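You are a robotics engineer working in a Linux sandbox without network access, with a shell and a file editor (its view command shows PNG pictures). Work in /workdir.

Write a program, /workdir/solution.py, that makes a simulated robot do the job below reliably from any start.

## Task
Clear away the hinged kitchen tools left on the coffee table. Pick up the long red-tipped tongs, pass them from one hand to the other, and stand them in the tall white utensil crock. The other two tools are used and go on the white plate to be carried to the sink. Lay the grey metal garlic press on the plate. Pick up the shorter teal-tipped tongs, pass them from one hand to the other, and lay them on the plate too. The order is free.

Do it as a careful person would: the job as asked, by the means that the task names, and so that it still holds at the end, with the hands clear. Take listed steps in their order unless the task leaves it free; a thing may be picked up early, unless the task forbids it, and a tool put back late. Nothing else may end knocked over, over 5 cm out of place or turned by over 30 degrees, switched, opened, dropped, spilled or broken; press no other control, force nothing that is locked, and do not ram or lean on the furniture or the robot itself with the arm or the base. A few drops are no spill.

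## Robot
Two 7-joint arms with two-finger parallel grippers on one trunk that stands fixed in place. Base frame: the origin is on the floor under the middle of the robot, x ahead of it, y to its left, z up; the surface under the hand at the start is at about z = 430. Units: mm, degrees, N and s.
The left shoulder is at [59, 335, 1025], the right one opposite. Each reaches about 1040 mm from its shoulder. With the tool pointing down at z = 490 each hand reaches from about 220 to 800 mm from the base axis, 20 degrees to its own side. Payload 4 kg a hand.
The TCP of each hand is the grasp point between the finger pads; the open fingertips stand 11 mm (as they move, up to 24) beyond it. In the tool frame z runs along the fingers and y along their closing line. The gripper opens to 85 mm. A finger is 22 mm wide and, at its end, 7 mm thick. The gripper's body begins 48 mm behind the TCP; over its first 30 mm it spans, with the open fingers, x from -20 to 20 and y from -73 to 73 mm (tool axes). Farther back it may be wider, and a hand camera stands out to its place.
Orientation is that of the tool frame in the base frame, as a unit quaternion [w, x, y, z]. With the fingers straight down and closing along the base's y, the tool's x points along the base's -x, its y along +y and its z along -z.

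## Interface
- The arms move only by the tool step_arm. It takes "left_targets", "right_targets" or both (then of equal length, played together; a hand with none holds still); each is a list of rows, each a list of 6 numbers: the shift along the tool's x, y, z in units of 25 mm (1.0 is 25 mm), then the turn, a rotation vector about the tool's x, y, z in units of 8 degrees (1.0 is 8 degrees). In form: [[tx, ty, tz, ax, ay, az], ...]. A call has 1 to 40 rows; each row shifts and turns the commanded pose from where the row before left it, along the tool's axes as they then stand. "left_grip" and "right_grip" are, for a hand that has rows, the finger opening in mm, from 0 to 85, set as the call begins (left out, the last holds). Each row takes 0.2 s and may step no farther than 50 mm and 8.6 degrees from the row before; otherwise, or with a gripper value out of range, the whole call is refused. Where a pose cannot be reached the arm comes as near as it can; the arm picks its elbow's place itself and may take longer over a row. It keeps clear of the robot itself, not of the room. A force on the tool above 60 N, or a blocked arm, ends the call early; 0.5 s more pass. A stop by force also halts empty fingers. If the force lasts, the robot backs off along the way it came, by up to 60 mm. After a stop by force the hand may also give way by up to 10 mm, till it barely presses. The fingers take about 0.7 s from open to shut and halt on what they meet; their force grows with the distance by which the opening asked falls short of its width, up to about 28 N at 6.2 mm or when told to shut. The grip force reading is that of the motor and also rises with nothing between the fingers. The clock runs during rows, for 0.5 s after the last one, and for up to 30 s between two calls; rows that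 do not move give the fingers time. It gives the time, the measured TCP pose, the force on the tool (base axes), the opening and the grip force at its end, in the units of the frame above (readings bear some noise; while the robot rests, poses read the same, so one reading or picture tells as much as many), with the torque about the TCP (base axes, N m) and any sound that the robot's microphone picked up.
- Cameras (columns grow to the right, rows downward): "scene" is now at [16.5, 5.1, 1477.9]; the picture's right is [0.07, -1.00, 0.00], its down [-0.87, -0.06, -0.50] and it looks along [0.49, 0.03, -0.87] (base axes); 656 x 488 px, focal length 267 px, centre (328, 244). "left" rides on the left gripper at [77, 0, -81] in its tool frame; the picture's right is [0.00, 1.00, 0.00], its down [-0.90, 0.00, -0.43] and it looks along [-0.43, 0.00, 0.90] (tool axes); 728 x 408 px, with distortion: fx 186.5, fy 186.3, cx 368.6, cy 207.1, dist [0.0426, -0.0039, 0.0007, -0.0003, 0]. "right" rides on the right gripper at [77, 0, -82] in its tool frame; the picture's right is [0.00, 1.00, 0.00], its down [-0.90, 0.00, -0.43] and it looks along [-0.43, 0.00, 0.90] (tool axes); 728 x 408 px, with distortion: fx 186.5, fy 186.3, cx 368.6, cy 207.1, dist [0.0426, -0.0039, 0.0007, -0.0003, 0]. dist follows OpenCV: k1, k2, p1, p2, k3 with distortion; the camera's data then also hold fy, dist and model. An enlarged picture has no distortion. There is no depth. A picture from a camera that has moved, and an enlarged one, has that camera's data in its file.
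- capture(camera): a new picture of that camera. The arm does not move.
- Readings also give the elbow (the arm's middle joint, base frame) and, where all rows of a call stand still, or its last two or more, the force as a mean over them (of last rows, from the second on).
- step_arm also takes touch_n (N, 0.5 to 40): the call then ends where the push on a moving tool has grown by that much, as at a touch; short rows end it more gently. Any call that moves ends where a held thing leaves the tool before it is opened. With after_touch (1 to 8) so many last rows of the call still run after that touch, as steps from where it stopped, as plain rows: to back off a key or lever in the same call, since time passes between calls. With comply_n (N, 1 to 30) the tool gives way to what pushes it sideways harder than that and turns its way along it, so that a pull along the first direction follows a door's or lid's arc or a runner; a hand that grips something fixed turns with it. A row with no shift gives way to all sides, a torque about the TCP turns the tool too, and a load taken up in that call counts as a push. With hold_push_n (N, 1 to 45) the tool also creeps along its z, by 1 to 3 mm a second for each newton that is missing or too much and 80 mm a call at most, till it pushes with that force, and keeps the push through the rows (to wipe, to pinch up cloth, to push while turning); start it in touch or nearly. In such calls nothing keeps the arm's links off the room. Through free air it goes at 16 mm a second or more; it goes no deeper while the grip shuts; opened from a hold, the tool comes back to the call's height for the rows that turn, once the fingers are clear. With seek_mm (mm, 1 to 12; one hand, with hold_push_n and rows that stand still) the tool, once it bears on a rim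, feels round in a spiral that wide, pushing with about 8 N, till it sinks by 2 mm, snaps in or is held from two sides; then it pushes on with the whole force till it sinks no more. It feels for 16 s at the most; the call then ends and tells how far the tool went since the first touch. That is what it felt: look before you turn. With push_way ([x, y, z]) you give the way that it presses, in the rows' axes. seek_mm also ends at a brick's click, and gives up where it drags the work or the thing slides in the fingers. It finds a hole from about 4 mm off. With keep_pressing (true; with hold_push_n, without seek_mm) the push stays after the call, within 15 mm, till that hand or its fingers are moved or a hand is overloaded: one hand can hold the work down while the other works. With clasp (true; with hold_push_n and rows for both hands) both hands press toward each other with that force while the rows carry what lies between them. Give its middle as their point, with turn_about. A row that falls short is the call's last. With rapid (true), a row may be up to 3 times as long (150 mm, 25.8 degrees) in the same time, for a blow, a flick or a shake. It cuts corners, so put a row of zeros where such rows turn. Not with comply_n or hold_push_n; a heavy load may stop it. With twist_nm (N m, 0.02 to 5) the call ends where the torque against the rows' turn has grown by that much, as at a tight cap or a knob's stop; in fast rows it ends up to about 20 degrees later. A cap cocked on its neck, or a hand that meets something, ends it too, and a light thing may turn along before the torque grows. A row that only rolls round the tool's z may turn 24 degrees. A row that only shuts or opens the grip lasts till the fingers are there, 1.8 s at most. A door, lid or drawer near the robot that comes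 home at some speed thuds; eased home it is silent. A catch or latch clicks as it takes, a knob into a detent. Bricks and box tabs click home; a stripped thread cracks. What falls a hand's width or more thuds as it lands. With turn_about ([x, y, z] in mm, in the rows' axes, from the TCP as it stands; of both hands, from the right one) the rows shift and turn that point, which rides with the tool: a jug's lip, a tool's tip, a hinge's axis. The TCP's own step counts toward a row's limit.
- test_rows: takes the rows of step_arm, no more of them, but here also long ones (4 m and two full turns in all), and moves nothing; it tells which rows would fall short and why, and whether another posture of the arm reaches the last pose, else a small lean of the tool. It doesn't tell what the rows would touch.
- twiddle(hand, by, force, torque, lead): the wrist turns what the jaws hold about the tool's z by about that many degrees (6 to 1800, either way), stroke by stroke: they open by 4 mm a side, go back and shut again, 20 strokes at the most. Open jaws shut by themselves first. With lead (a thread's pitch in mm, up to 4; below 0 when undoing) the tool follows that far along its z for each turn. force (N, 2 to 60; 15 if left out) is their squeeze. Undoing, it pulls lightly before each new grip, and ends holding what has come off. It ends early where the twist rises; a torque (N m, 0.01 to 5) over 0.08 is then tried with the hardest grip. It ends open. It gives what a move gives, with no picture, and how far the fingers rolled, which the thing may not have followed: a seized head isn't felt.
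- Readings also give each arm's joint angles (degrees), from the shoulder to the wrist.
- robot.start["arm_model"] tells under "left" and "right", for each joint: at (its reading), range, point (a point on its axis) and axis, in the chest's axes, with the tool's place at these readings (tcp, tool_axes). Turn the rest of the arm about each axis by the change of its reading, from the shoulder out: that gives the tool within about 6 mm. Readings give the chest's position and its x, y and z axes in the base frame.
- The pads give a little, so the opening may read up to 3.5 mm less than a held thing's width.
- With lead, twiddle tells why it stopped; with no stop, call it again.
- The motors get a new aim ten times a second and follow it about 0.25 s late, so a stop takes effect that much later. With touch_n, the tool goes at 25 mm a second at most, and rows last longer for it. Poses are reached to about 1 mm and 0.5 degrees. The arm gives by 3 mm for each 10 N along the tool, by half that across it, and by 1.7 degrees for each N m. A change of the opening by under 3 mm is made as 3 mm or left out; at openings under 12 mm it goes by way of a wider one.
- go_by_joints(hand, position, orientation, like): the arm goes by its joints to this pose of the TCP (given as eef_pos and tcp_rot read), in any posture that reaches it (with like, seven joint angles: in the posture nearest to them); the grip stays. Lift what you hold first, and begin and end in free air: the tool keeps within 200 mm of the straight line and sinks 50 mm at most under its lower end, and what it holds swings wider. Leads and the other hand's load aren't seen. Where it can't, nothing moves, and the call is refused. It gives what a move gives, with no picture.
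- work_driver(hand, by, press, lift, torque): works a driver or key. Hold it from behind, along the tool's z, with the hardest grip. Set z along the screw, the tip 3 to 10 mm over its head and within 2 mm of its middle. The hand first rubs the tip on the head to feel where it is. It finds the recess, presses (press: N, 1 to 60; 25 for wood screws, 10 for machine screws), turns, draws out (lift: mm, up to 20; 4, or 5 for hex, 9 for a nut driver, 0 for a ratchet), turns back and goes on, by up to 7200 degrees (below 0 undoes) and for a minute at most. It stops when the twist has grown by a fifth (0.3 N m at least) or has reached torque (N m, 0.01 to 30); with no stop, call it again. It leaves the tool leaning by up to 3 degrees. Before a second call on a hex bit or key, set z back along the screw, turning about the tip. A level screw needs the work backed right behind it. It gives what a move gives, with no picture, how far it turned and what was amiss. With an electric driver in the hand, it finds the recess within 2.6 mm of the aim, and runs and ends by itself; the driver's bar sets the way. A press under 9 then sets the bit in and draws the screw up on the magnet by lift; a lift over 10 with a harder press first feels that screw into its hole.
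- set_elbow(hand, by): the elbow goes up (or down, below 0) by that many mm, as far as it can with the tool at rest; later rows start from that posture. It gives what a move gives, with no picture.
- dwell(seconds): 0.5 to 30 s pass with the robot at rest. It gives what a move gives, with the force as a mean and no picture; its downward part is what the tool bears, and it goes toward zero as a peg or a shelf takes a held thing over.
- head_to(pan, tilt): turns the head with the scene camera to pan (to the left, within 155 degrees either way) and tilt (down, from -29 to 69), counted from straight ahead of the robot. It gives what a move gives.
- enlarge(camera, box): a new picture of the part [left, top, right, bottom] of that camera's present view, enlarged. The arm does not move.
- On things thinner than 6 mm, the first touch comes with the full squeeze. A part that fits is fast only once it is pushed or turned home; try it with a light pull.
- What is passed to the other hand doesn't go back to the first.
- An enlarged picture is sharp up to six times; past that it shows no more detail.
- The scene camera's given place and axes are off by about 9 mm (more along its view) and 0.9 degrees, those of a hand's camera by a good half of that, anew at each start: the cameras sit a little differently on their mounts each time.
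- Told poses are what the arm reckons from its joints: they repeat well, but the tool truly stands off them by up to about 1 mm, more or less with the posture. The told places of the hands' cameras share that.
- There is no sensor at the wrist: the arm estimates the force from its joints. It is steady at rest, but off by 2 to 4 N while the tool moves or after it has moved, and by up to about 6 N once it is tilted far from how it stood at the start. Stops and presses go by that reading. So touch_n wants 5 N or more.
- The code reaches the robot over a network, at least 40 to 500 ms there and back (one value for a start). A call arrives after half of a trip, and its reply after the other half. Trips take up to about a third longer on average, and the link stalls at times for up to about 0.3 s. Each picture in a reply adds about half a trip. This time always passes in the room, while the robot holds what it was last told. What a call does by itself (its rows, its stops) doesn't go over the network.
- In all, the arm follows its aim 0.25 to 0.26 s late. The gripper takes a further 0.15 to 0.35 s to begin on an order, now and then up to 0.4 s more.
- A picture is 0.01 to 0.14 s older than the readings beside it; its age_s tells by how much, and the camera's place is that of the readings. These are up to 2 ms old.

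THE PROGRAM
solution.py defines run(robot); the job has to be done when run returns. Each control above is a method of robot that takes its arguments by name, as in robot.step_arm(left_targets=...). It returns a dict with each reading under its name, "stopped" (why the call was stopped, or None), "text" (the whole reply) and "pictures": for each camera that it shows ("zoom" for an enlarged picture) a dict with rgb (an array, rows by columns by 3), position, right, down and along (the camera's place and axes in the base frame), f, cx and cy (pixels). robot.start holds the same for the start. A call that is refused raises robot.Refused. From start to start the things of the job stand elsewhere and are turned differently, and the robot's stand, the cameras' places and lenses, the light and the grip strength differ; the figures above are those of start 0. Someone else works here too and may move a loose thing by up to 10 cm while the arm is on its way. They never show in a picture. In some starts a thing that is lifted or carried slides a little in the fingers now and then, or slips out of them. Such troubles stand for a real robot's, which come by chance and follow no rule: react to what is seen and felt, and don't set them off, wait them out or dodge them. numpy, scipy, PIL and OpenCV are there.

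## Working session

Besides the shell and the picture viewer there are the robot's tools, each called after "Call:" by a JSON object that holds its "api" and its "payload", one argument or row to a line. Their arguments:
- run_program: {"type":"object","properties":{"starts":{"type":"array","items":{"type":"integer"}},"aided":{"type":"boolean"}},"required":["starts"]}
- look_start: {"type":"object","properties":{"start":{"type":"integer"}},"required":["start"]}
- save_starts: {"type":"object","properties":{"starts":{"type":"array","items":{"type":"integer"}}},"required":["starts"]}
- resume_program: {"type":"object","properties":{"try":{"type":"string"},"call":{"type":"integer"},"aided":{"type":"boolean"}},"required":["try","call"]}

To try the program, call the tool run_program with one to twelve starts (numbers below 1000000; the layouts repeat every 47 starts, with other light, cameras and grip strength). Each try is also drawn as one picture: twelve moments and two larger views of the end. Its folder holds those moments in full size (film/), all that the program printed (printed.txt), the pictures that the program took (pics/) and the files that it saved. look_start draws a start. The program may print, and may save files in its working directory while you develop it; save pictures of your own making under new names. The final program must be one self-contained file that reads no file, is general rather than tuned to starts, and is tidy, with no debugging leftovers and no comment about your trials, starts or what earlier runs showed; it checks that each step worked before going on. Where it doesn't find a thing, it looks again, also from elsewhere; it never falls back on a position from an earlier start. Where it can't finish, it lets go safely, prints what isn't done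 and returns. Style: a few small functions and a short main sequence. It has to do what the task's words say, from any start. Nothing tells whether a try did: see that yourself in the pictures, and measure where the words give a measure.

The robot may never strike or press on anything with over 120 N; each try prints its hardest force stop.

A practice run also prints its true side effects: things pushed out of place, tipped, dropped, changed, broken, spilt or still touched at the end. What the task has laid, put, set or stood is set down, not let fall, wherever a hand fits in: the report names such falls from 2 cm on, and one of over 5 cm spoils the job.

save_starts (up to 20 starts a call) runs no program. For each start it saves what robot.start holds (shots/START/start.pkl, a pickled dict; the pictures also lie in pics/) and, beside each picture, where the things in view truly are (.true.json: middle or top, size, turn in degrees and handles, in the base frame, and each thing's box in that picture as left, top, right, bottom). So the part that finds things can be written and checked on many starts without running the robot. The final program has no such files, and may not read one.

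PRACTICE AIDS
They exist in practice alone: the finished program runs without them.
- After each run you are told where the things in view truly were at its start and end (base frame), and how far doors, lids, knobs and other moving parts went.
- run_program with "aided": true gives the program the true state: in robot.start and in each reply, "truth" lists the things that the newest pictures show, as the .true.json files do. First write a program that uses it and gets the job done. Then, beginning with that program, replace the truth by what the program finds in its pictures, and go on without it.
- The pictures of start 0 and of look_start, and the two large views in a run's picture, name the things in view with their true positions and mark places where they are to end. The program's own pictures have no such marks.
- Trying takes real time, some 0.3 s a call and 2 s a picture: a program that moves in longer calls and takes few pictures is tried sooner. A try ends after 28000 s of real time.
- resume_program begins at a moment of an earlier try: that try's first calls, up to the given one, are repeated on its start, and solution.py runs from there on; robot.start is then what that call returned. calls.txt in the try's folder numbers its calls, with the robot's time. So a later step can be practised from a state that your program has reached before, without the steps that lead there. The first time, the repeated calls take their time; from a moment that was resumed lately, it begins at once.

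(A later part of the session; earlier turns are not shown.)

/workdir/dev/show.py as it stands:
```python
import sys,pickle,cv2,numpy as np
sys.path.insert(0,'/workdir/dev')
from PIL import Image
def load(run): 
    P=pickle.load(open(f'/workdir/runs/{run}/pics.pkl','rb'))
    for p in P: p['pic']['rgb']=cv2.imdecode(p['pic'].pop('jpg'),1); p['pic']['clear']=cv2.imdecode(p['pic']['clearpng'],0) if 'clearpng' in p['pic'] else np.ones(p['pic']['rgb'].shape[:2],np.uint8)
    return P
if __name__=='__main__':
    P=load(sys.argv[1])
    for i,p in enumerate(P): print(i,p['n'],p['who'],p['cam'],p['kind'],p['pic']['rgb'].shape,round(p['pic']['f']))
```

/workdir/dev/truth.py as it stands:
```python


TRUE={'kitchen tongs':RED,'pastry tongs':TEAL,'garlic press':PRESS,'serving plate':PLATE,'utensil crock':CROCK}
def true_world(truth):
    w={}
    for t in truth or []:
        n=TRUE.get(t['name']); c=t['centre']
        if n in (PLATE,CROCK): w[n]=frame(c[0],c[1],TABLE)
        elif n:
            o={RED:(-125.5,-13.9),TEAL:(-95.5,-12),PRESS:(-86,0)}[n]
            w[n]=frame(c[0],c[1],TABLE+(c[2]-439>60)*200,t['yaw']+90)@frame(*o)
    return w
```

```bash
cd /workdir && cat src/c_motion.py src/d_look.py
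```

```text
# ---------------------------------------------------------------- moving the arms

class Arms:
    """The robot with its newest readings, what it has seen and what each hand holds."""

    def __init__(self, robot):
        self.robot = robot
        self.now = robot.start
        self.world = {"clutter": np.zeros((0, 4))}
        self.load = {"left": None, "right": None}  # (tool, its pose in the hand)
        self.passed_to = {}
        self.camera_error = {}  # of a hand's camera in the tool frame, of the head's in the base frame

    def pose(self, hand):
        w, x, y, z = self.now[hand + "_tcp_rot"]
        pose = frame(*self.now[hand + "_eef_pos"])
        pose[:3, :3] = Rotation.from_quat([x, y, z, w]).as_matrix()
        return pose

    def gap(self, hand):
        return self.now[hand + "_finger_gap"]

    def rows(self, hand, path, shift, turn):
        """Rows that lead through the poses of path, in steps no longer than shift and turn."""
        rows, last = [], self.pose(hand)
        for pose in path:
            step = inv(last) @ pose
            spin = Rotation.from_matrix(step[:3, :3]).as_rotvec(degrees=True)
            count = int(max(norm(step[:3, 3]) / shift, norm(spin) / turn)) + 1
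            for i in range(count):
                turned = Rotation.from_rotvec(spin * i / count, degrees=True)
                rows.append([*turned.inv().apply(step[:3, 3]) / count / 25, *spin / count / 8])
            last = pose
        return np.array(rows).tolist()

    def feasible(self, hand, path):
        rows = self.rows(hand, path[::-1][::len(path) // 32 + 1][::-1], 500, 90)
        return "fall short" not in self.robot.test_rows(**{hand + "_targets": rows})["text"]

    def step(self, hand, rows, **options):
        self.now = self.robot.step_arm(**{hand + "_targets": rows}, **options)
        self.check_loads()

    def check_loads(self):
        for hand, load in self.load.items():
            if load and self.gap(hand) < 2:
                self.load[hand] = None
                raise Setback(f"the {load[0]} slipped out of the {hand} hand")

    def follow(self, hand, path, shift=40, **options):
        """Go through the poses of path. With touch_n, tell whether something was touched."""
        rows = self.rows(hand, path, shift, 8.4)
        for first in range(0, len(rows), 40):
            self.step(hand, rows[first:first + 40], **options)
            if self.now["stopped"]:
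                if "touch_n" in options:
                    return True
                raise Setback(f"the {hand} arm was stopped: {self.now['stopped']}")
        if norm(self.pose(hand)[:3, 3] - path[-1][:3, 3]) > 8:
            raise Setback(f"the {hand} arm fell short")
        return False

    def grip(self, hand, opening):
        self.step(hand, [[0] * 6], **{hand + "_grip": float(opening)})

    def release(self, hand, opening):
        """Open a hand and draw it back along its fingers."""
        self.load[hand] = None
        self.grip(hand, opening)
        self.follow(hand, [raised(self.pose(hand) @ frame(z=-65), 15)], shift=20)

    def picture(self, camera, box=None):
        """A camera's picture, or an enlarged part of it, with the camera's place put right."""
        reply = self.robot.enlarge(camera=camera, box=box) if box else self.robot.capture(camera=camera)
        picture = dict(reply["pictures"]["zoom" if box else camera])
        mount = self.pose(camera) if camera in SIDE else np.eye(4)
        picture["position"] = picture["position"] + mount[:3, :3] @ self.camera_error.get(camera, np.zeros(3))
        picture["clear"] = np.ones(picture["rgb"].shape[:2], np.uint8)
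        if camera in SIDE:
            hide_fingers(picture, mount, self.gap(camera))
        return picture

    def balls(self, hand):
        """Spheres that cover a hand and its load, in its tool frame."""
        balls = hand_balls(self.gap(hand))
        if self.load[hand]:
            tool, in_hand = self.load[hand]
            balls = np.vstack([balls, placed(in_hand, tool_balls(tool, held=True))])
        return balls

    def route(self, hand, goal, turns):
        """A way to goal that stays just above everything; turns are extra full turns of the hand."""
        start, end = numbers(self.pose(hand) @ DOWN), numbers(goal @ DOWN)
        turn = twist(hand, goal) - twist(hand, self.pose(hand))
        end[3] = start[3] + turn + wrap(end[3] - start[3] - turn) + 360 * turns
        count = int(max(norm((end - start)[:3]) / 30, norm((end - start)[3:]) / 7.5)) + 2
        line = [frame(*row) @ DOWN for row in np.linspace(start, end, count)]
        balls, cylinders = self.balls(hand), posts(self.world)
        lifts = np.array([lift_to_clear(placed(pose, balls), cylinders) for pose in line])
        steps = abs(np.arange(count)[:, None] - np.arange(count))
        lifts = np.max(lifts - 25 * np.maximum(steps - 1, 0), axis=1)
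        return [raised(pose, lift) for pose, lift in zip(line, lifts)] + [goal]

    def try_route(self, hand, goal, then=(), **options):
        """Go to goal by a way that leaves the poses in then in reach; tell whether there is one."""
        for turns in (0, 1, -1):
            path = self.route(hand, goal, turns)
            if len(path) < 60 and self.feasible(hand, path + list(then)):
                self.follow(hand, path, **options)
                return True
        return False

    def travel(self, hand, goal, then=(), **options):
        """Go to goal: directly, or from the resting pose, or else by the joints."""
        if not self.try_route(hand, goal, then, **options):
            self.park(hand)
            if not self.try_route(hand, goal, then, **options):
                self.swing(hand, goal)
                self.follow(hand, [goal], **options)

    def swing(self, hand, goal):
        """Go over goal by the joints, high above everything, ending in an easy posture."""
        def aloft(pose):
            balls = placed(pose, self.balls(hand))
            return raised(pose, max(0, TABLE + HEIGHT[CROCK] + 80 - np.min(balls[:, 2] - balls[:, 3])))

        self.follow(hand, [aloft(self.pose(hand))])
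        x, y, z, w = Rotation.from_matrix(goal[:3, :3]).as_quat().tolist()
        self.now = self.robot.go_by_joints(hand=hand, position=aloft(goal)[:3, 3].tolist(),
                                           orientation=[w, x, y, z], like=[-10, 60, -20, 90, 20, 30, 0])
        self.check_loads()

    def park(self, hand):
        """Rest a hand at its side in an easy posture; what it holds stays over the table."""
        x, y = (620, 250) if self.load[hand] else (450, 510)
        goal = frame(x, y * SIDE[hand], 720) @ DOWN
        there = np.abs(self.pose(hand) - goal).max() < 5 or self.try_route(hand, goal)
        joints = self.now[hand + "_joint angles"]
        if not (there and -60 < joints[2] < 15 and abs(joints[4]) < 90):
            self.swing(hand, goal)


# ---------------------------------------------------------------- looking

def calibrate(arms, hand):
    """Learn where a hand's camera really sits."""
    arms.camera_error[hand] = np.zeros(3)
    for y in (50, -40, 140):
        arms.travel(hand, frame(650, y, 700, pitch=-45) @ DOWN, **{hand + "_grip": 85})
        score, error = find_mount(arms.picture(hand), arms.pose(hand))
        if score > 0.75:
            arms.camera_error[hand] = error
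            break
    arms.park(hand)


def zoom(arms, camera, around, half_x, half_y, height=60):
    """An enlarged picture of a box that stands on a level frame."""
    whole = arms.picture(camera)
    pixels = project(whole, placed(around, list(product((-half_x, half_x), (-half_y, half_y), (0, height)))))
    size = np.array(whole["rgb"].shape[1::-1])
    first = np.clip(pixels.min(axis=0), 0, size - 40)
    return arms.picture(camera, [int(edge) for edge in (*first, *np.clip(pixels.max(axis=0), first + 40, size))])


def take_stock(arms, camera):
    """All things that one camera can find on the table, on the plate and in the crock."""
    table = zoom(arms, camera, *AREA)
    edges = find_edges(table)
    fits = {name: find(table, name, edges, *AREA) for name in HEIGHT}
    world = {name: pose for name, (score, pose) in fits.items() if score > (0.46 if name in LENGTH else 0.35)}
    plate, crock = fits[PLATE][1], fits[CROCK][1]
    close = zoom(arms, camera, plate, 150, 150)
    for tool in (PRESS, TEAL):
        score, pose = find(close, tool, edges, raised(plate, ABOVE_TABLE[tool]), 66, 66)
        if score > max(0.35, fits[tool][0] - 0.25):  # steel stands out less on the plate
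            world[tool] = pose
    if RED not in world and CROCK in world:
        mouth = raised(crock, HEIGHT[CROCK])
        rgb, _ = flatten(zoom(arms, camera, mouth, 120, 120), mouth, 80, 80)
        if cues(RED, rgb)[0].sum() * CELL ** 2 > 25:
            world[RED] = crock @ frame(z=LENGTH[RED], pitch=90)
    return {**world, "edges": edges, "clutter": find_clutter(table, edges)}


def survey(arms):
    """Look at the table with the head camera, and with the hands' cameras for what it misses."""
    for hand in SIDE:
        if hand not in arms.camera_error:
            calibrate(arms, hand)
    arms.world = take_stock(arms, "scene")
    for hand in SIDE:
        if not all(name in arms.world for name in HEIGHT):
            arms.travel(hand, frame(600, 180 * SIDE[hand], 830, pitch=-15) @ DOWN, **{hand + "_grip": 85})
            arms.world = {**take_stock(arms, hand), **arms.world}
            arms.park(hand)


def look_again(arms, name, picture):
    """Find a thing again in a hand camera's picture; return how far it is from its old place."""
    old = arms.world[name]
    score, new = find(picture, name, arms.world["edges"], middle(name, old), 140, 140, range(-44, 45, 2))
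    if score < 0.32 or norm((middle(name, new) - middle(name, old))[:2, 3]) > 150:
        raise Setback(f"the {name} is not where it was")
    for tool in LENGTH:
        if name == PLATE and off_plate(arms.world, tool) < 2 * RADIUS[PLATE] - 80:
            arms.world[tool] = new @ inv(old) @ arms.world[tool]
    arms.world[name] = new
    return apart(name, old, new)


def trust_hand_camera(arms, tool, old):
    """If a tool is nearly where the head camera put it, take the rest to be off by as much."""
    shift = (middle(tool, arms.world[tool]) - middle(tool, old))[:3, 3]
    error = arms.camera_error.get("scene", 0) + shift
    if apart(tool, frame(*shift) @ old, arms.world[tool]) < 10 and norm(error) < 45 and old[2, 3] < TABLE + 5:
        arms.camera_error["scene"] = error
        arms.world["clutter"][:, :2] += shift[:2]
        for name in HEIGHT.keys() & arms.world.keys() - {tool}:
            arms.world[name] = frame(*shift) @ arms.world[name]


def look_at_load(arms, hand, picture):
    """See from the side how held tongs sit in a hand; return by how much they have slid."""
    tool, in_hand = arms.load[hand]
    held = arms.pose(hand) @ in_hand
    facing = np.sign((picture["position"] - held[:3, 3]) @ held[:3, 1])
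    face = frame(LENGTH[tool] / 2, 7 * facing, 9, roll=90)
    score, seen = match(picture, tool, side_view, held @ face, 60, 90, np.arange(-39, 40, 1.5))
    slid = inv(arms.pose(hand)) @ seen @ inv(face)
    if score < 0.3 or abs(placed(inv(slid), [(0, 0, 12)])[0, 2] - 9) > 25:
        return 0
    arms.load[hand] = tool, slid
    return apart(tool, in_hand, slid)
```

```bash
cd /workdir && cat src/e_job.py; cat dev/build.sh; ls; ls dev
```

```text
# ---------------------------------------------------------------- choosing grips and places

Grip = namedtuple("Grip", "cost hand on_tool roll opening")  # on_tool: the hand in the tool's frame

TAKER_LEAN = -35
TAKER_AT = 31
GIVER_AT = {RED: (128, 150, 172), TEAL: (125, 140)}
ASIDE = {PRESS: (22, 30, 38), TEAL: (30, 38, 46, 54, 62)}  # from the plate's middle, best first
LEANS = (0, 15, -15, 30, -30)


def grip_pose(along, lean, backward=False, aside=0, sink=-2.5):
    """The hand in a tool's frame, its wrist leaning toward the tool's far end.

    The camera is on the side of the far end, or of the hinge if backward. The fingertips' lowest
    corner is sink below the tool's underside.
    """
    tips = frame(along, aside, 11 * abs(np.sin(np.radians(lean))) - sink, pitch=lean)
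    return tips @ frame(z=FINGERTIP, yaw=180 * backward) @ DOWN


def taker_grip(tool, lean=TAKER_LEAN):
    return grip_pose(TAKER_AT, lean, backward=tool == RED, sink=12 if tool == RED else 4)


def one_arm(on_tool):
    return abs(on_tool[1, 3]) > 10


def rolled(lying, grip):
    """The hand at a lying tool, rolled about the tool's length so that it reaches farther."""
    pivot = frame(y=grip.on_tool[1, 3], z=2.5)
    rise = 16 * abs(np.sin(np.radians(grip.roll)))
    return raised(lying, rise) @ pivot @ frame(roll=grip.roll) @ inv(pivot) @ grip.on_tool


def grips(world, tool, hands, alongs, leans, rolls=(0,), sides=(False, True), arms=(0,)):
    """The grips that are in reach and clear of other things, best first.

    arms: 0 takes the whole tool between the fingers, 1 or -1 only one arm of the tongs.
    """
    found, others = [], posts(world, without=(tool, PLATE if off_plate(world, tool) < 230 else None))
    for hand, along, lean, roll, backward, arm in product(hands, alongs, leans, rolls, sides, arms):
        width = 6 if arm else 2 * half_width(tool, along + 11)
        on_tool = grip_pose(along, lean, backward, arm * (half_width(tool, along) - 4))
        for play in (24, 16):
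            grip = Grip(0, hand, on_tool, roll, min(width + play, 85))
            pose = rolled(world[tool], grip)
            cost = strain(hand, pose)
            if cost == np.inf:
                break
            room = clearance(placed(pose, hand_balls(grip.opening)), others)
            cost += abs(lean) / 5 + abs(roll) + abs(along - 0.47 * LENGTH[tool]) / 6 + (24 - play) / 2
            if room > 1:
                found.append(grip._replace(cost=cost + 3 * max(0, 14 - room)))
    return sorted(found, key=lambda grip: grip.cost)


def spots(world, tool, onto):
    """Poses for a tool, with their costs: to one side of the plate, or where both hands reach it."""
    back = -LENGTH[tool] / 2
    if onto == PLATE:
        ahead = bearing("right", world[PLATE])
        return [(abs(wrap(2 * turn)) / 10 + abs(aside - ASIDE[tool][0]) / 2,
                 world[PLATE] @ frame(z=ABOVE_TABLE[tool], yaw=ahead + turn) @ frame(back, side * aside))
                for turn, side, aside in product(range(-180, 180, 10), (1, -1), ASIDE[tool])]
    return [(abs(x - 600) / 10 + abs(y - 60) / 15 + abs(wrap(2 * yaw + 180)) / 30,
             frame(x, y, TABLE, yaw) @ frame(back))
            for x, y, yaw in product((560, 600, 640, 680), range(-120, 301, 60), range(0, 360, 30))
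            if beyond_table(world["edges"], np.array([x, y])) < -80]


def release_opening(tool, on_tool):
    along = placed(on_tool, [(0, 0, FINGERTIP)])[0, 0]
    return 20 if one_arm(on_tool) else min(85, 2 * half_width(tool, along + 15) + 12)


def best_spot(world, tool, hand, on_tool, onto):
    """The best spot on the plate or the table at which the hand can set a tool down: (cost, pose)."""
    best, others = (np.inf, None), posts(world, without=(tool, onto))
    balls = np.vstack([tool_balls(tool), placed(on_tool, hand_balls(release_opening(tool, on_tool)))])
    for cost, pose in sorted(spots(world, tool, onto), key=lambda spot: spot[0]):
        if cost < best[0] and (cost := cost + strain(hand, pose @ on_tool)) < best[0]:
            room = clearance(placed(pose, balls), others)
            cost += 2 * max(0, (8 if onto else 40) - room)
            if room > 0 and cost < best[0]:
                best = cost, pose
    return best


def crock_stance(world, hand, on_tool):
    """The red tongs' poses with their tips at the crock's mouth and on its bottom, or None."""
    best, others = (np.inf, None), posts(world, without=(RED,))
    for lean, turn, sense in product((14, 18, 22), range(-45, 46, 15), (0, 180)):
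        axis = world[CROCK] @ frame(yaw=bearing(hand, world[CROCK]) + turn)
        hanging = frame(pitch=90 - lean) @ frame(roll=sense) @ frame(-LENGTH[RED], z=-9)
        mouth, bottom = axis @ frame(-8, z=HEIGHT[CROCK]) @ hanging, axis @ frame(1.3 * lean, z=8) @ hanging
        at = bottom @ on_tool
        if at[2, 0] > 0 and clearance(placed(at, hand_balls(50)), others) > 5:
            cost = lean + abs(turn) / 5 + strain(hand, at) + strain(hand, raised(mouth, 45) @ on_tool)
            best = min(best, (cost, (mouth, bottom)), key=lambda option: option[0])
    return best[1]


def with_best_spot(world, tool, options, onto):
    """The grip that is best for both picking a tool up and setting it down, or None."""
    best = np.inf, None
    for grip in sorted(options, key=lambda grip: grip.cost)[:40]:
        if grip.cost < best[0]:
            cost = grip.cost + best_spot(world, tool, grip.hand, grip.on_tool, onto)[0]
            best = min(best, (cost, grip), key=lambda option: option[0])
    return best[1]


def grip_to_give(world, tool, hands):
    return next(iter(grips(world, tool, hands, GIVER_AT[tool], (0, 12, 24), sides=(False,))), None)


def grip_to_deliver(world, tool, hands):
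    if tool == RED:
        return next(iter(grips(world, RED, hands, [TAKER_AT], (-20, TAKER_LEAN), sides=(True,))), None)
    if tool == TEAL:
        return with_best_spot(world, TEAL, grips(world, TEAL, hands, (35, 70, 95), LEANS), PLATE)
    return with_best_spot(world, PRESS, grips(world, PRESS, hands, (64, 84, 106), LEANS, (0, 8, -8)), PLATE)


def grip_to_shift(world, tool, hands):
    """Any grip by which a tool can be moved to a better place on the table."""
    rolls = (0, 8, -8, 16, -16, 24, -24)
    if tool == PRESS:
        options = grips(world, tool, hands, range(55, 150, 20), LEANS, rolls)
    else:
        options = (grips(world, tool, hands, (35, 60), LEANS, rolls)
                   + grips(world, tool, hands, range(85, 160, 25), LEANS)
                   + grips(world, tool, hands, range(160, LENGTH[tool] - 10, 25), LEANS, rolls, arms=(1, -1)))
    return with_best_spot(world, tool, options, None)


def giver_for(world, tool):
    """The left hand gives, unless the tongs' place is out of the right hand's reach."""
    if tool == RED:
        return "left" if crock_stance(world, "right", taker_grip(RED)) else "right"
    return "left" if best_spot(world, TEAL, "right", taker_grip(TEAL), PLATE)[0] < np.inf else "right"


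def need(plan, what):
    if plan is None:
        raise Setback(f"no way to {what}")
    return plan


# ---------------------------------------------------------------- the steps

def approach(arms, tool, choose, hands):
    """Bring a hand to just above a tool, looking twice on the way; return the grip to use."""
    grip, surveyed = need(choose(arms.world, tool, hands), f"grip the {tool}"), arms.world[tool]
    hand, goal = grip.hand, rolled(surveyed, grip)
    arms.travel(hand, raised(goal, 130), then=[goal], **{hand + "_grip": 85})
    look_again(arms, tool, arms.picture(hand))
    trust_hand_camera(arms, tool, surveyed)
    for _ in range(3):
        grip = need(choose(arms.world, tool, [hand]), f"grip the {tool}")
        goal = rolled(arms.world[tool], grip)
        arms.travel(hand, raised(goal, 45), then=[goal], **{hand + "_grip": 85})
        if look_again(arms, tool, arms.picture(hand)) < 14:
            return grip
    raise Setback(f"the {tool} does not stay in place")


def pick(arms, tool, choose, hands):
    """Take a tool off the table with the grip that choose gives; return the hand."""
    grip = approach(arms, tool, choose, hands)
    hand, goal = grip.hand, rolled(arms.world[tool], grip)
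    arms.follow(hand, [raised(goal, 36)], shift=4, **{hand + "_grip": float(grip.opening)})
    arms.follow(hand, [goal], shift=4, touch_n=7)
    if arms.pose(hand)[2, 3] < goal[2, 3] + 8 or off_plate(arms.world, tool) < 230:
        arms.grip(hand, 0)
    if not (2 if one_arm(grip.on_tool) else 10) < arms.gap(hand) < min(34, grip.opening - 5):
        arms.release(hand, grip.opening)
        raise Setback(f"the grip on the {tool} failed")
    arms.load[hand] = tool, inv(grip.on_tool)
    del arms.world[tool]
    arms.follow(hand, [raised(goal, 45)], shift=15)
    return hand


def lay(arms, hand, onto=None):
    """Set the held tool down on the plate, or else on the table."""
    tool, in_hand = arms.load[hand]
    on_tool, sure = inv(in_hand), onto is None
    for _ in range(4):
        goal = need(best_spot(arms.world, tool, hand, on_tool, onto)[1], f"lay the {tool} down") @ on_tool
        arms.travel(hand, raised(goal, 24 if sure else 50), then=[goal])
        if sure:
            break
        sure = look_again(arms, onto, arms.picture(hand)) < 25
    if not arms.follow(hand, [raised(goal, -25)], shift=2.5, touch_n=6):
        raise Setback(f"the {tool} met nothing to lie on")
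    arms.world[tool] = arms.pose(hand) @ in_hand
    arms.release(hand, release_opening(tool, on_tool))


def pass_over(arms, giver):
    """Pass the held tongs to the other hand, which takes them near the hinge; return that hand."""
    tool, taker = arms.load[giver][0], OTHER[giver]
    meeting = frame(590, -30 * SIDE[giver], TABLE + 70, 90 * SIDE[giver])
    arms.travel(giver, meeting @ inv(arms.load[giver][1]))
    arms.travel(taker, meeting @ frame(-50, 220 * SIDE[giver], 30, pitch=-48) @ DOWN, **{taker + "_grip": 60})
    look_at_load(arms, giver, arms.picture(taker))
    given = inv(arms.load[giver][1])
    arms.follow(giver, [meeting @ given], shift=15)
    taken = taker_grip(tool, TAKER_LEAN + min(0, numbers(given @ DOWN)[5]))
    goal = meeting @ taken
    arms.park(taker)
    arms.travel(taker, goal @ frame(z=-90), then=[goal])
    arms.follow(taker, [goal @ frame(z=-45)])
    if not arms.follow(taker, [goal], shift=5, touch_n=8):
        arms.grip(taker, 0)
    if not 8 < arms.gap(taker) < 30:
        arms.release(taker, 60)
        raise Setback(f"the {taker} hand missed the {tool}")
    arms.load[taker] = tool, inv(taken)
    arms.release(giver, 70)
    arms.passed_to[tool] = taker
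    arms.park(giver)
    return taker


def watch_crock(arms, hand):
    """Look at the crock, and at the tongs that one hand holds over it, with the other hand."""
    watcher, heading = OTHER[hand], numbers(arms.pose(hand) @ DOWN)[3]
    views = [raised(arms.world[CROCK], 295) @ frame(yaw=heading - SIDE[watcher] * turn, pitch=-65)
             @ DOWN @ frame(-77, 0, -340) for turn in (65, 80, 50, 95, 110)]
    arms.travel(watcher, min(views, key=lambda view: strain(watcher, view)), **{watcher + "_grip": 85})
    picture = zoom(arms, watcher, raised(arms.world[CROCK], HEIGHT[CROCK]), 130, 130, 260)
    return max(look_again(arms, CROCK, picture), look_at_load(arms, hand, picture))


def stand(arms, hand):
    """Stand the held red tongs in the crock."""
    sure = False
    for _ in range(4):
        on_tool = inv(arms.load[hand][1])
        mouth, bottom = need(crock_stance(arms.world, hand, on_tool), "reach the crock")
        arms.travel(hand, raised(mouth, 45) @ on_tool, then=[bottom @ on_tool])
        if sure:
            break
        sure = watch_crock(arms, hand) < 30
    if arms.follow(hand, [raised(mouth, -25) @ on_tool, bottom @ frame(-35) @ on_tool], shift=5, touch_n=10):
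        raise Setback("the red tongs caught on the crock")
    if not arms.follow(hand, [bottom @ frame(35) @ on_tool], shift=2.5, touch_n=6):
        raise Setback("the red tongs did not reach the crock's bottom")
    arms.release(hand, 55)


def clear_away(arms, tool, stuck):
    """Take one tool to its place; if it lies awkwardly, only move it to a better spot."""
    to_pass = tool != PRESS and tool not in arms.passed_to
    hands = SIDE if tool == PRESS else [giver_for(arms.world, tool) if to_pass else arms.passed_to[tool]]
    choose = grip_to_give if to_pass else grip_to_deliver
    if stuck or choose(arms.world, tool, hands) is None:
        lay(arms, pick(arms, tool, grip_to_shift, hands))
        return
    hand = pick(arms, tool, choose, hands)
    if to_pass:
        hand = pass_over(arms, hand)
    if tool == RED:
        stand(arms, hand)
    else:
        lay(arms, hand, PLATE)


def free_hands(arms):
    """Put down whatever is still held, and take both hands away."""
    for hand in sorted(SIDE, key=lambda hand: arms.load[hand] is not None):
        if arms.load[hand]:
            lay(arms, hand)
        elif arms.gap(hand) < 19:
            arms.release(hand, 50)
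        arms.park(hand)


def run(robot):
    arms, tries, undone = Arms(robot), Counter(), list(HOME)
    robot.head_to(pan=5, tilt=57)
    for _ in range(30):
        try:
            free_hands(arms)
            survey(arms)
            undone = [tool for tool in HOME if not is_home(arms.world, tool)]
            doable = [tool for tool in undone if {tool, HOME[tool]} <= arms.world.keys() and tries[tool] < 9]
            if not doable:
                break
            tool = min(doable, key=lambda tool: tries[tool] // 3)
            tries[tool] += 1
            clear_away(arms, tool, stuck=tries[tool] % 4 == 0)
        except (Setback, robot.Refused) as setback:
            print(setback)
    print("Not done: " + ", ".join(undone) if undone else "All three tools are cleared away.")
cd /workdir; cat src/[a-e]_*.py dev/truth.py dev/hooks.py dev/wrap.py > solution.py
dev
old
pics
runs
shots
solution.py
src
start0
base.py
build.sh
cal.pkl
cal.py
cal2.py
cal3.py
cl.py
col.py
common.py
cue.py
draw.py
ed.py
ends.py
ev.py
fp.py
hooks.py
kin0.py
lay.py
lib.py
m.png
m1.png
margins.py
mont.py
o.py
pl.py
plancheck.py
round.pkl
show.py
sum.sh
tile.py
truth.py
wrap.py
```

```bash
cd /workdir && python3 dev/ends.py 016; cat dev/ends.py dev/hooks.py dev/wrap.py dev/lib.py; ls runs | tail -15
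```

```text
# ends.py prefix: last plate and crock zooms of each run
exec(open('/workdir/dev/lib.py').read())
ims=[]
for d in sorted(glob.glob(f'/workdir/runs/{sys.argv[1]}*')):
    Z=[p for p in load(os.path.basename(d)) if p['kind']=='zoom' and p['cam']=='scene'][-2:]
    im=np.hstack([cv2.resize(p['pic']['rgb'][:,100:560],(276,293)) for p in Z]); cv2.putText(im,d.split('_')[-1],(4,16),0,.6,(255,255,0),2); ims.append(im)
while len(ims)%3: ims.append(ims[0]*0)
Image.fromarray(np.vstack([np.hstack(ims[i:i+3]) for i in range(0,len(ims),3)])).save('/workdir/dev/m.png')


def _err(n,T):
    w=true_world(SPY.truth)
    if n not in w or T is None: return '?'
    if w[n][2,3]>500 or T[2,3]>500: return 'up' if w[n][2,3]>500 and T[2,3]>500 else 'WRONG-HEIGHT'
    e=numbers(middle(n,T))-numbers(middle(n,w[n])); return '%.0f,%.0f'%(e[0],e[1])+(',%.0f'%wrap(e[3]) if n in LENGTH else '')
SC=[]
_match=match
def match(*a):
    r=_match(*a); SC.append(r[0])
    if SPY.pics: SPY.pics[-1].setdefault('match',[]).append((a[1],a[2].__name__,*a[3:],r))
    return r
_stock=take_stock
def take_stock(arms,camera):
    SC.clear(); w=_stock(arms,camera)
    print('# STOCK',camera,' '.join('%.2f'%s for s in SC),'|',*[f'{n[:3]} {_err(n,w.get(n))}' for n in HEIGHT],'| tall',w['clutter'][w['clutter'][:,2]>500,:2].astype(int).tolist(),'flat',(w['clutter'][:,2]<500).sum()); return w
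_again=look_again
def look_again(arms,name,picture):
    r=None
    try: r=_again(arms,name,picture); return r
    finally: print('# AGAIN',name[:3],'%.2f'%SC[-1],'moved',r and round(r),'err',_err(name,arms.world[name]))
_load=look_at_load
def look_at_load(arms,hand,picture):
    r=_load(arms,hand,picture); T=arms.load[hand][1]
    print('# LOAD %.2f slid %.0f hinge'%(SC[-1],r),placed(T,[(0,0,9)])[0].round(),'a%.0f'%np.degrees(np.arctan2(T[2,0],T[0,0]))); return r
_mount=find_mount
def find_mount(*a):
    r=_mount(*a); print('# MOUNT %.2f'%r[0],r[1].round(1)); return r
_pic=Arms.picture
def _picture(self,*a):
    p=_pic(self,*a); SPY.pics[-1]['raw']=SPY.pics[-1]['pic']['position']; SPY.pics[-1]['pic']['position']=p['position']; SPY.pics[-1]['pic']['clearpng']=cv2.imencode('.png',p['clear'])[1]; return p
Arms.picture=_picture


# ======== development wrapper
import sys, time, pickle, traceback
class Spy:
    def __init__(s,robot):
        s._r=robot; s.start=robot.start; s.Refused=robot.Refused; s.n=0; s.log=open('log.txt','w'); s.last=robot.start; s.pics=[]; s.seen={}; s.truth=None
    def __getattr__(s,name):
        def call(**k):
            t0=time.time(); who='<'.join(f.name for f in traceback.extract_stack()[-2:-7:-1] if f.name not in('step','run','job','<module>','call','_run_code','picture'))
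            try: r=getattr(s._r,name)(**k)
            except s.Refused as e:
                s.log.write(f'REFUSED {name} {who} {e}\n'); s.log.flush(); raise
            s.n+=1
            h=k.get('hand') or ('left' if 'left_targets' in k else 'right')
            line=f'{s.n:3d} {name[:7]:7s} {who[:44]:44s}'
            if name=='test_rows':
                line+=' '+h[0]+' '+(r['text'][:200] if 'fall short' in r['text'] else 'ok')
            elif 'clock' in r:
                s.last=r
                w,x,y,z=r[h+'_tcp_rot']; T=frame(*r[h+'_eef_pos']); T[:3,:3]=Rotation.from_quat([x,y,z,w]).as_matrix()
                f=lambda v:','.join('%.0f'%a for a in v)
                line+=f" t{r['clock']:.0f} {h[0]} n{len(k.get(h+'_targets',[]))} [{f(numbers(T@DOWN))}] F[{f(r[h+'_ft_force'])}] g{r[h+'_finger_gap']:.1f}/{r[h+'_gripper_force']:.0f} q[{f(r[h+'_joint angles'])}]"
                if r['stopped']: line+=' STOP '+str(r['stopped'])[:90]
                extra=[l for l in r['text'].split('\n') if not l.startswith(('clock','left_','right_','chest','head','left joints','right joints'))]
                if extra: line+=' | '+' | '.join(extra)[:260]
                for t in r.get('truth') or []:
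                    if 'pivot' in t:
                        for g in('left','right'):
                            if r[g+'_gripper_force']>10 and np.linalg.norm(np.array(t['centre'])-r[g+'_eef_pos'])<140 and t['centre'][2]>460:
                                w,x,y,z=r[g+'_tcp_rot']; R=Rotation.from_quat([x,y,z,w]).as_matrix()
                                p=R.T@(np.array(t['pivot'])-r[g+'_eef_pos']); d=R.T@(np.array(t['centre'])-t['pivot'])
                                line+=f" IN[{t['name'][:3]} {g[0]} {f(p)} a{np.degrees(np.arctan2(d[2],d[0])):.0f} o{t['now']:.0f}]"
            else:
                line+=' '+str(k)
                for c,p in (r.get('pictures') or {}).items():
                    p=dict(p); p['jpg']=cv2.imencode('.png',p.pop('rgb'))[1]
                    s.pics.append(dict(n=s.n,who=who,cam=k.get('camera'),kind=c,pic=p,truth=r.get('truth'),state={a:b for a,b in s.last.items() if a.startswith(('left_','right_','clock'))}))
            if r.get('truth'):
                s.truth=r['truth']
                for t in r['truth']:
                    if 'yaw' in t:
                        c=np.array(t['centre']); o=s.seen.get(t['name'])
                        if o is not None and np.abs(c-o).max()>3 and min(np.linalg.norm(c-s.last[g+'_eef_pos']) for g in('left','right') if s.last[g+'_gripper_force']>1.5 or True)>0 and not any(s.last[g+'_gripper_force']>1.5 and np.linalg.norm(c-s.last[g+'_eef_pos'])<140 for g in('left','right')):
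                            line+=f" MOVED[{t['name']} {o.astype(int).tolist()}->{c.astype(int).tolist()} y{t['yaw']:.0f} t{t['tilt']}]"
                        s.seen[t['name']]=c
            s.log.write(line+f' r{time.time()-t0:.0f}\n'); s.log.flush()
            return r
        return call
job=run
def run(robot):
    global SPY
    SPY=spy=Spy(robot); out=sys.stdout
    class Tee:
        buf=''
        def write(s,t):
            s.buf+=t
            while '\n' in s.buf:
                l,s.buf=s.buf.split('\n',1); spy.log.write('>>> '+l+'\n'); spy.log.flush()
                if not l.startswith('#'): out.write(l+'\n')
        def flush(s): pass
    sys.stdout=Tee()
    try: job(spy)
    except Exception:
        spy.log.write(traceback.format_exc()); spy.log.flush(); raise
    finally:
        sys.stdout=out; pickle.dump(spy.pics,open('pics.pkl','wb'))
import sys,time,glob,os; sys.path.insert(0,'/workdir/dev')
from show import load
from PIL import Image
exec(''.join(open(f).read() for f in sorted(glob.glob('/workdir/src/[a-e]_*.py'))+['/workdir/dev/truth.py']))
015_start41
015_start42
015_start43
016_start44
016_start45
016_start46
016_start49
016_start50
016_start53
016_start61
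016_start62
016_start68
016_start72
016_start79
016_start82
```

View /workdir/dev/m.png

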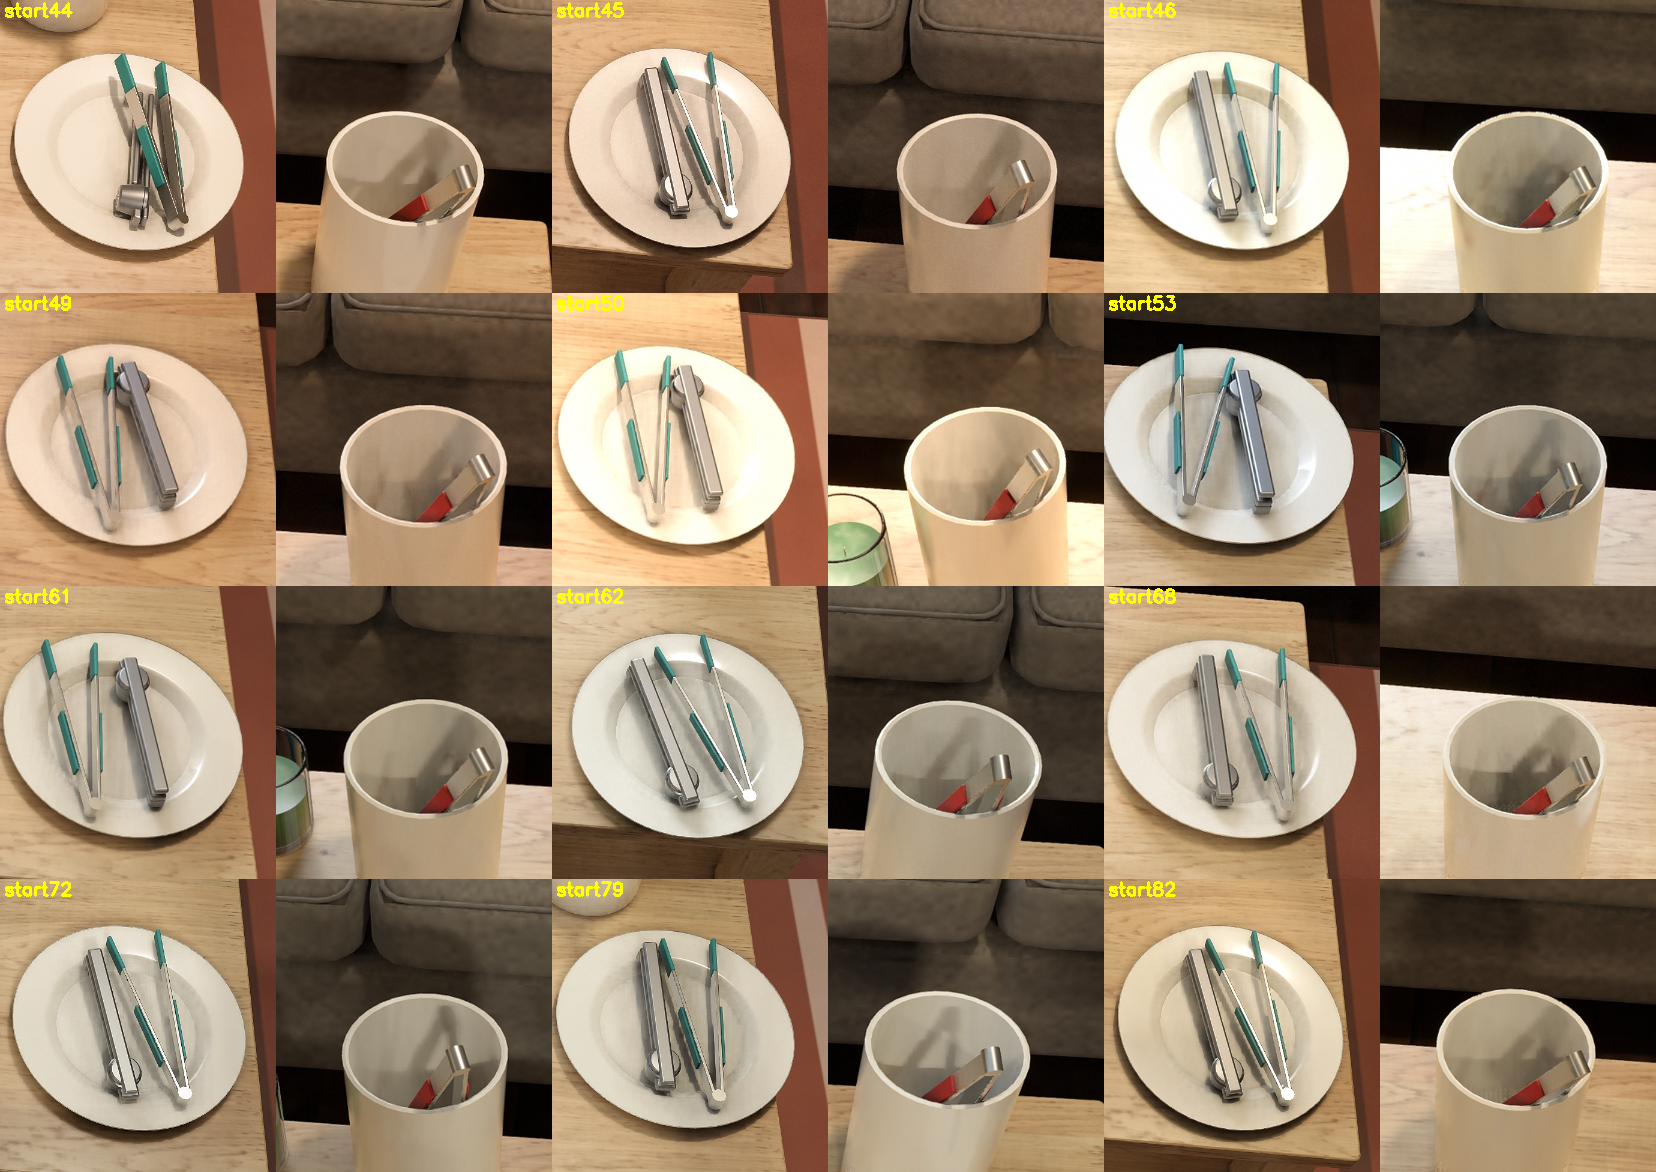

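```bash
cd /workdir && cat dev/show.py dev/truth.py dev/margins.py; grep -n "STOCK\|lay\|>>> [^#]" runs/016_start44/log.txt | cut -c1-260 | head -60
```

```text
import sys,pickle,cv2,numpy as np
sys.path.insert(0,'/workdir/dev')
from PIL import Image
def load(run): 
    P=pickle.load(open(f'/workdir/runs/{run}/pics.pkl','rb'))
    for p in P: p['pic']['rgb']=cv2.imdecode(p['pic'].pop('jpg'),1); p['pic']['clear']=cv2.imdecode(p['pic']['clearpng'],0) if 'clearpng' in p['pic'] else np.ones(p['pic']['rgb'].shape[:2],np.uint8)
    return P
if __name__=='__main__':
    P=load(sys.argv[1])
    for i,p in enumerate(P): print(i,p['n'],p['who'],p['cam'],p['kind'],p['pic']['rgb'].shape,round(p['pic']['f']))


TRUE={'kitchen tongs':RED,'pastry tongs':TEAL,'garlic press':PRESS,'serving plate':PLATE,'utensil crock':CROCK}
def true_world(truth):
    w={}
    for t in truth or []:
        n=TRUE.get(t['name']); c=t['centre']
        if n in (PLATE,CROCK): w[n]=frame(c[0],c[1],TABLE)
        elif n:
            o={RED:(-125.5,-13.9),TEAL:(-95.5,-12),PRESS:(-86,0)}[n]
            w[n]=frame(c[0],c[1],TABLE+(c[2]-439>60)*200,t['yaw']+90)@frame(*o)
    return w
import sys; sys.path.insert(0,'dev')
exec(open('/workdir/dev/lib.py').read())
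import pickle
R={}
for pre in sys.argv[1:]:
  for d in sorted(glob.glob(f'runs/{pre}*')):
    run=os.path.basename(d); P=pickle.load(open(d+'/pics.pkl','rb')); W={}
    for i,p in enumerate(P):
        if p['truth']: W.update(true_world(p['truth']))
        if 'take_stock' not in p['who'] or p['cam']!='scene': continue
        for m in p.get('match',[]):
            name,sc,T=m[0],*m[-1]
            if name not in W: continue
            close=m[3]<100; onplate=off_plate(W,name)<170 if name in LENGTH else False
            ok=norm((T-middle(name,W[name]))[:2,3])<60 and W[name][2,3]<500
            R.setdefault((name,'close' if close else 'table','onplate' if onplate else 'elsewhere','hit' if ok else 'false'),[]).append((round(sc,2),run[:3]+'_'+run[9:],i))
for k in sorted(R):
    v=sorted(R[k]); print(*k,len(v),'med',v[len(v)//2][0],[f'{a} {b}:{c}' for a,b,c in (v[:4] if k[3]=='hit' else v[::-1][:4])])
22:>>> # STOCK scene 0.89 0.87 0.79 0.86 0.60 0.03 0.11 | red -21,-11,0 tea -19,-2,0 gar -15,-6,-0 pla -26,0 cro -31,-2 | tall [[819, 252], [789, 465]] flat 212
35: 30 test_ro feasible<try_route<travel<lay<clear_away     r ok r1
36: 31 step_ar follow<try_route<travel<lay                  t61 r n11 [635,-184,517,12,0,0] F[1,0,-2] g16.0/24 q[23,83,19,64,-31,38,17] IN[gar r -77,-0,5 a-1 o-0] r8
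37: 32 capture _picture<lay<clear_away                      {'camera': 'right'} r1
39: 33 test_ro feasible<try_route<travel<lay<clear_away     r ok r1
40: 34 step_ar follow<try_route<travel<lay                  t63 r n3 [645,-185,491,12,-0,-0] F[-1,1,-1] g16.0/24 q[22,86,19,60,-31,38,16] IN[gar r -79,0,8 a0 o0] r4
41: 35 step_ar follow<lay<clear_away                        t66 r n20 [645,-185,475,12,-0,-0] F[-1,-0,0] g16.0/24 q[22,88,18,58,-31,38,16] STOP stopped in row 9 (right hand): the force on the tool changed by as much as was asked; the  | stopped in row 9 (right
42: 36 step_ar grip<release<lay<clear_away                  t67 r n1 [645,-185,475,12,-0,0] F[-1,1,0] g27.5/0 q[22,89,19,57,-31,39,16] r4
43: 37 step_ar follow<release<lay<clear_away                t69 r n4 [644,-185,554,12,-0,0] F[-0,0,0] g27.5/0 q[23,79,19,65,-29,41,16] r3
50:>>> # STOCK scene 0.89 0.87 0.34 0.87 0.59 0.35 0.22 | red -3,-7,0 tea -1,-0,0 gar -19,9,0 pla -8,4 cro -13,0 | tall [[837, 255], [806, 468]] flat 212
83: 73 test_ro feasible<try_route<travel<lay<clear_away     r ok r1
84: 74 step_ar follow<try_route<travel<lay                  t137 r n13 [569,-249,522,12,0,-35] F[-1,1,-0] g13.1/24 q[-8,85,-17,112,-4,-50,28] IN[pas r -16,0,-5 a51 o13] r8
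85: 75 capture _picture<lay<clear_away                      {'camera': 'right'} r2
87: 76 test_ro feasible<try_route<travel<lay<clear_away     r ok r1
88: 77 step_ar follow<try_route<travel<lay                  t139 r n3 [574,-253,497,12,-0,-35] F[-1,0,2] g13.1/24 q[-8,89,-16,108,-3,-50,27] IN[pas r -15,1,-5 a45 o13] r4
89: 78 step_ar follow<lay<clear_away                        t141 r n20 [573,-254,485,12,0,-35] F[0,1,2] g13.1/24 q[-8,90,-17,107,-3,-50,28] STOP stopped in row 7 (right hand): the force on the tool changed by as much as was asked; the  | stopped in row 7 (righ
90: 79 step_ar grip<release<lay<clear_away                  t142 r n1 [573,-254,485,12,0,-35] F[0,0,1] g38.3/0 q[-8,90,-17,106,-3,-49,28] MOVED[garlic press [639, -220, 452]->[638, -212, 451] y174 t90] MOVED[pastry tongs [653, -236, 470]->[649, -227, 470] y-79
91: 80 step_ar follow<release<lay<clear_away                t144 r n4 [537,-261,553,12,0,-35] F[1,1,-1] g38.3/0 q[-9,82,-17,120,-4,-55,27] r3
98:>>> # STOCK scene 0.89 0.43 0.52 0.84 0.60 0.34 0.39 | red -1,-5,0 tea 4,10,-5 gar -98,-4,-159 pla -4,6 cro -11,4 | tall [[839, 258], [809, 472]] flat 209
153:>>> # STOCK scene 0.26 0.43 0.52 0.83 0.57 0.34 0.39 | red up tea 6,16,-5 gar -92,-16,24 pla -2,12 cro -9,10 | tall [[842, 264], [811, 478]] flat 210
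154:>>> All three tools are cleared away.
```

```bash
cd /workdir && cat dev/draw.py; python3 dev/show.py 016_start44 | grep take_stock
```

```text
# draw.py run:index ... : pictures with the matches drawn in
exec(open('/workdir/dev/lib.py').read())
def drawn(p):
    im=p['pic']['rgb'].copy()
    for name,view,*_,(sc,T) in p.get('match',[]):
        if name in RADIUS: pts=[(RADIUS[name]*np.cos(a),RADIUS[name]*np.sin(a),0) for a in np.linspace(0,6.28,30)]
        elif view=='side_view': pts=[(x,y,0) for x in np.linspace(-1,1,12)*LENGTH[name]/2 for y in(-9,9)]
        else: pts=[(x-LENGTH[name]/2,s*half_width(name,x),0) for x in np.linspace(0,LENGTH[name],10) for s in(1,-1)]
        uv=project(p['pic'],placed(T,pts)).round().astype(int)
        for q in uv: cv2.circle(im,tuple(map(int,q)),1,(0,255,0),-1)
        cv2.putText(im,'%s %.2f'%(name[:3],sc),tuple(map(int,np.clip(uv.mean(0),15,600))),0,.45,(255,255,0),1)
    return im
if __name__=='__main__':
    ims=[]
    for a in sys.argv[1:]:
        run,i=a.split(':'); P=load(run)
        if i.lstrip('-').isdigit(): ims.append(drawn(P[int(i)]))
        else: ims+=[drawn(p) for p in P if i in p['who']]
    H=max(i.shape[0] for i in ims); W=max(i.shape[1] for i in ims)
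    ims=[np.pad(i,((0,H-i.shape[0]),(0,W-i.shape[1]),(0,0))) for i in ims]
    if len(ims)%2: ims.append(ims[0]*0)
    Image.fromarray(np.vstack([np.hstack(ims[i:i+2]) for i in range(0,len(ims),2)])).save('/workdir/dev/m.png')
2 16 _picture<zoom<take_stock<take_stock scene scene (488, 656, 3) 334
3 17 _picture<zoom<take_stock<take_stock scene zoom (488, 656, 3) 637
4 18 _picture<zoom<take_stock<take_stock scene scene (488, 656, 3) 334
5 19 _picture<zoom<take_stock<take_stock scene zoom (488, 656, 3) 1832
9 40 _picture<zoom<take_stock<take_stock scene scene (488, 656, 3) 334
10 41 _picture<zoom<take_stock<take_stock scene zoom (488, 656, 3) 630
11 42 _picture<zoom<take_stock<take_stock scene scene (488, 656, 3) 334
12 43 _picture<zoom<take_stock<take_stock scene zoom (488, 656, 3) 1832
17 83 _picture<zoom<take_stock<take_stock scene scene (488, 656, 3) 334
18 84 _picture<zoom<take_stock<take_stock scene zoom (488, 656, 3) 630
19 85 _picture<zoom<take_stock<take_stock scene scene (488, 656, 3) 334
20 86 _picture<zoom<take_stock<take_stock scene zoom (488, 656, 3) 1832
26 130 _picture<zoom<take_stock<take_stock scene scene (488, 656, 3) 334
27 131 _picture<zoom<take_stock<take_stock scene zoom (488, 656, 3) 630
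28 132 _picture<zoom<take_stock<take_stock scene scene (488, 656, 3) 334
29 133 _picture<zoom<take_stock<take_stock scene zoom (488, 656, 3) 1832
30 134 _picture<zoom<take_stock<take_stock scene scene (488, 656, 3) 334
31 135 _picture<zoom<take_stock<take_stock scene zoom (488, 656, 3) 2398
```

```bash
cd /workdir && python3 dev/draw.py 016_start44:12 016_start44:20
```

```text
(no output)
```

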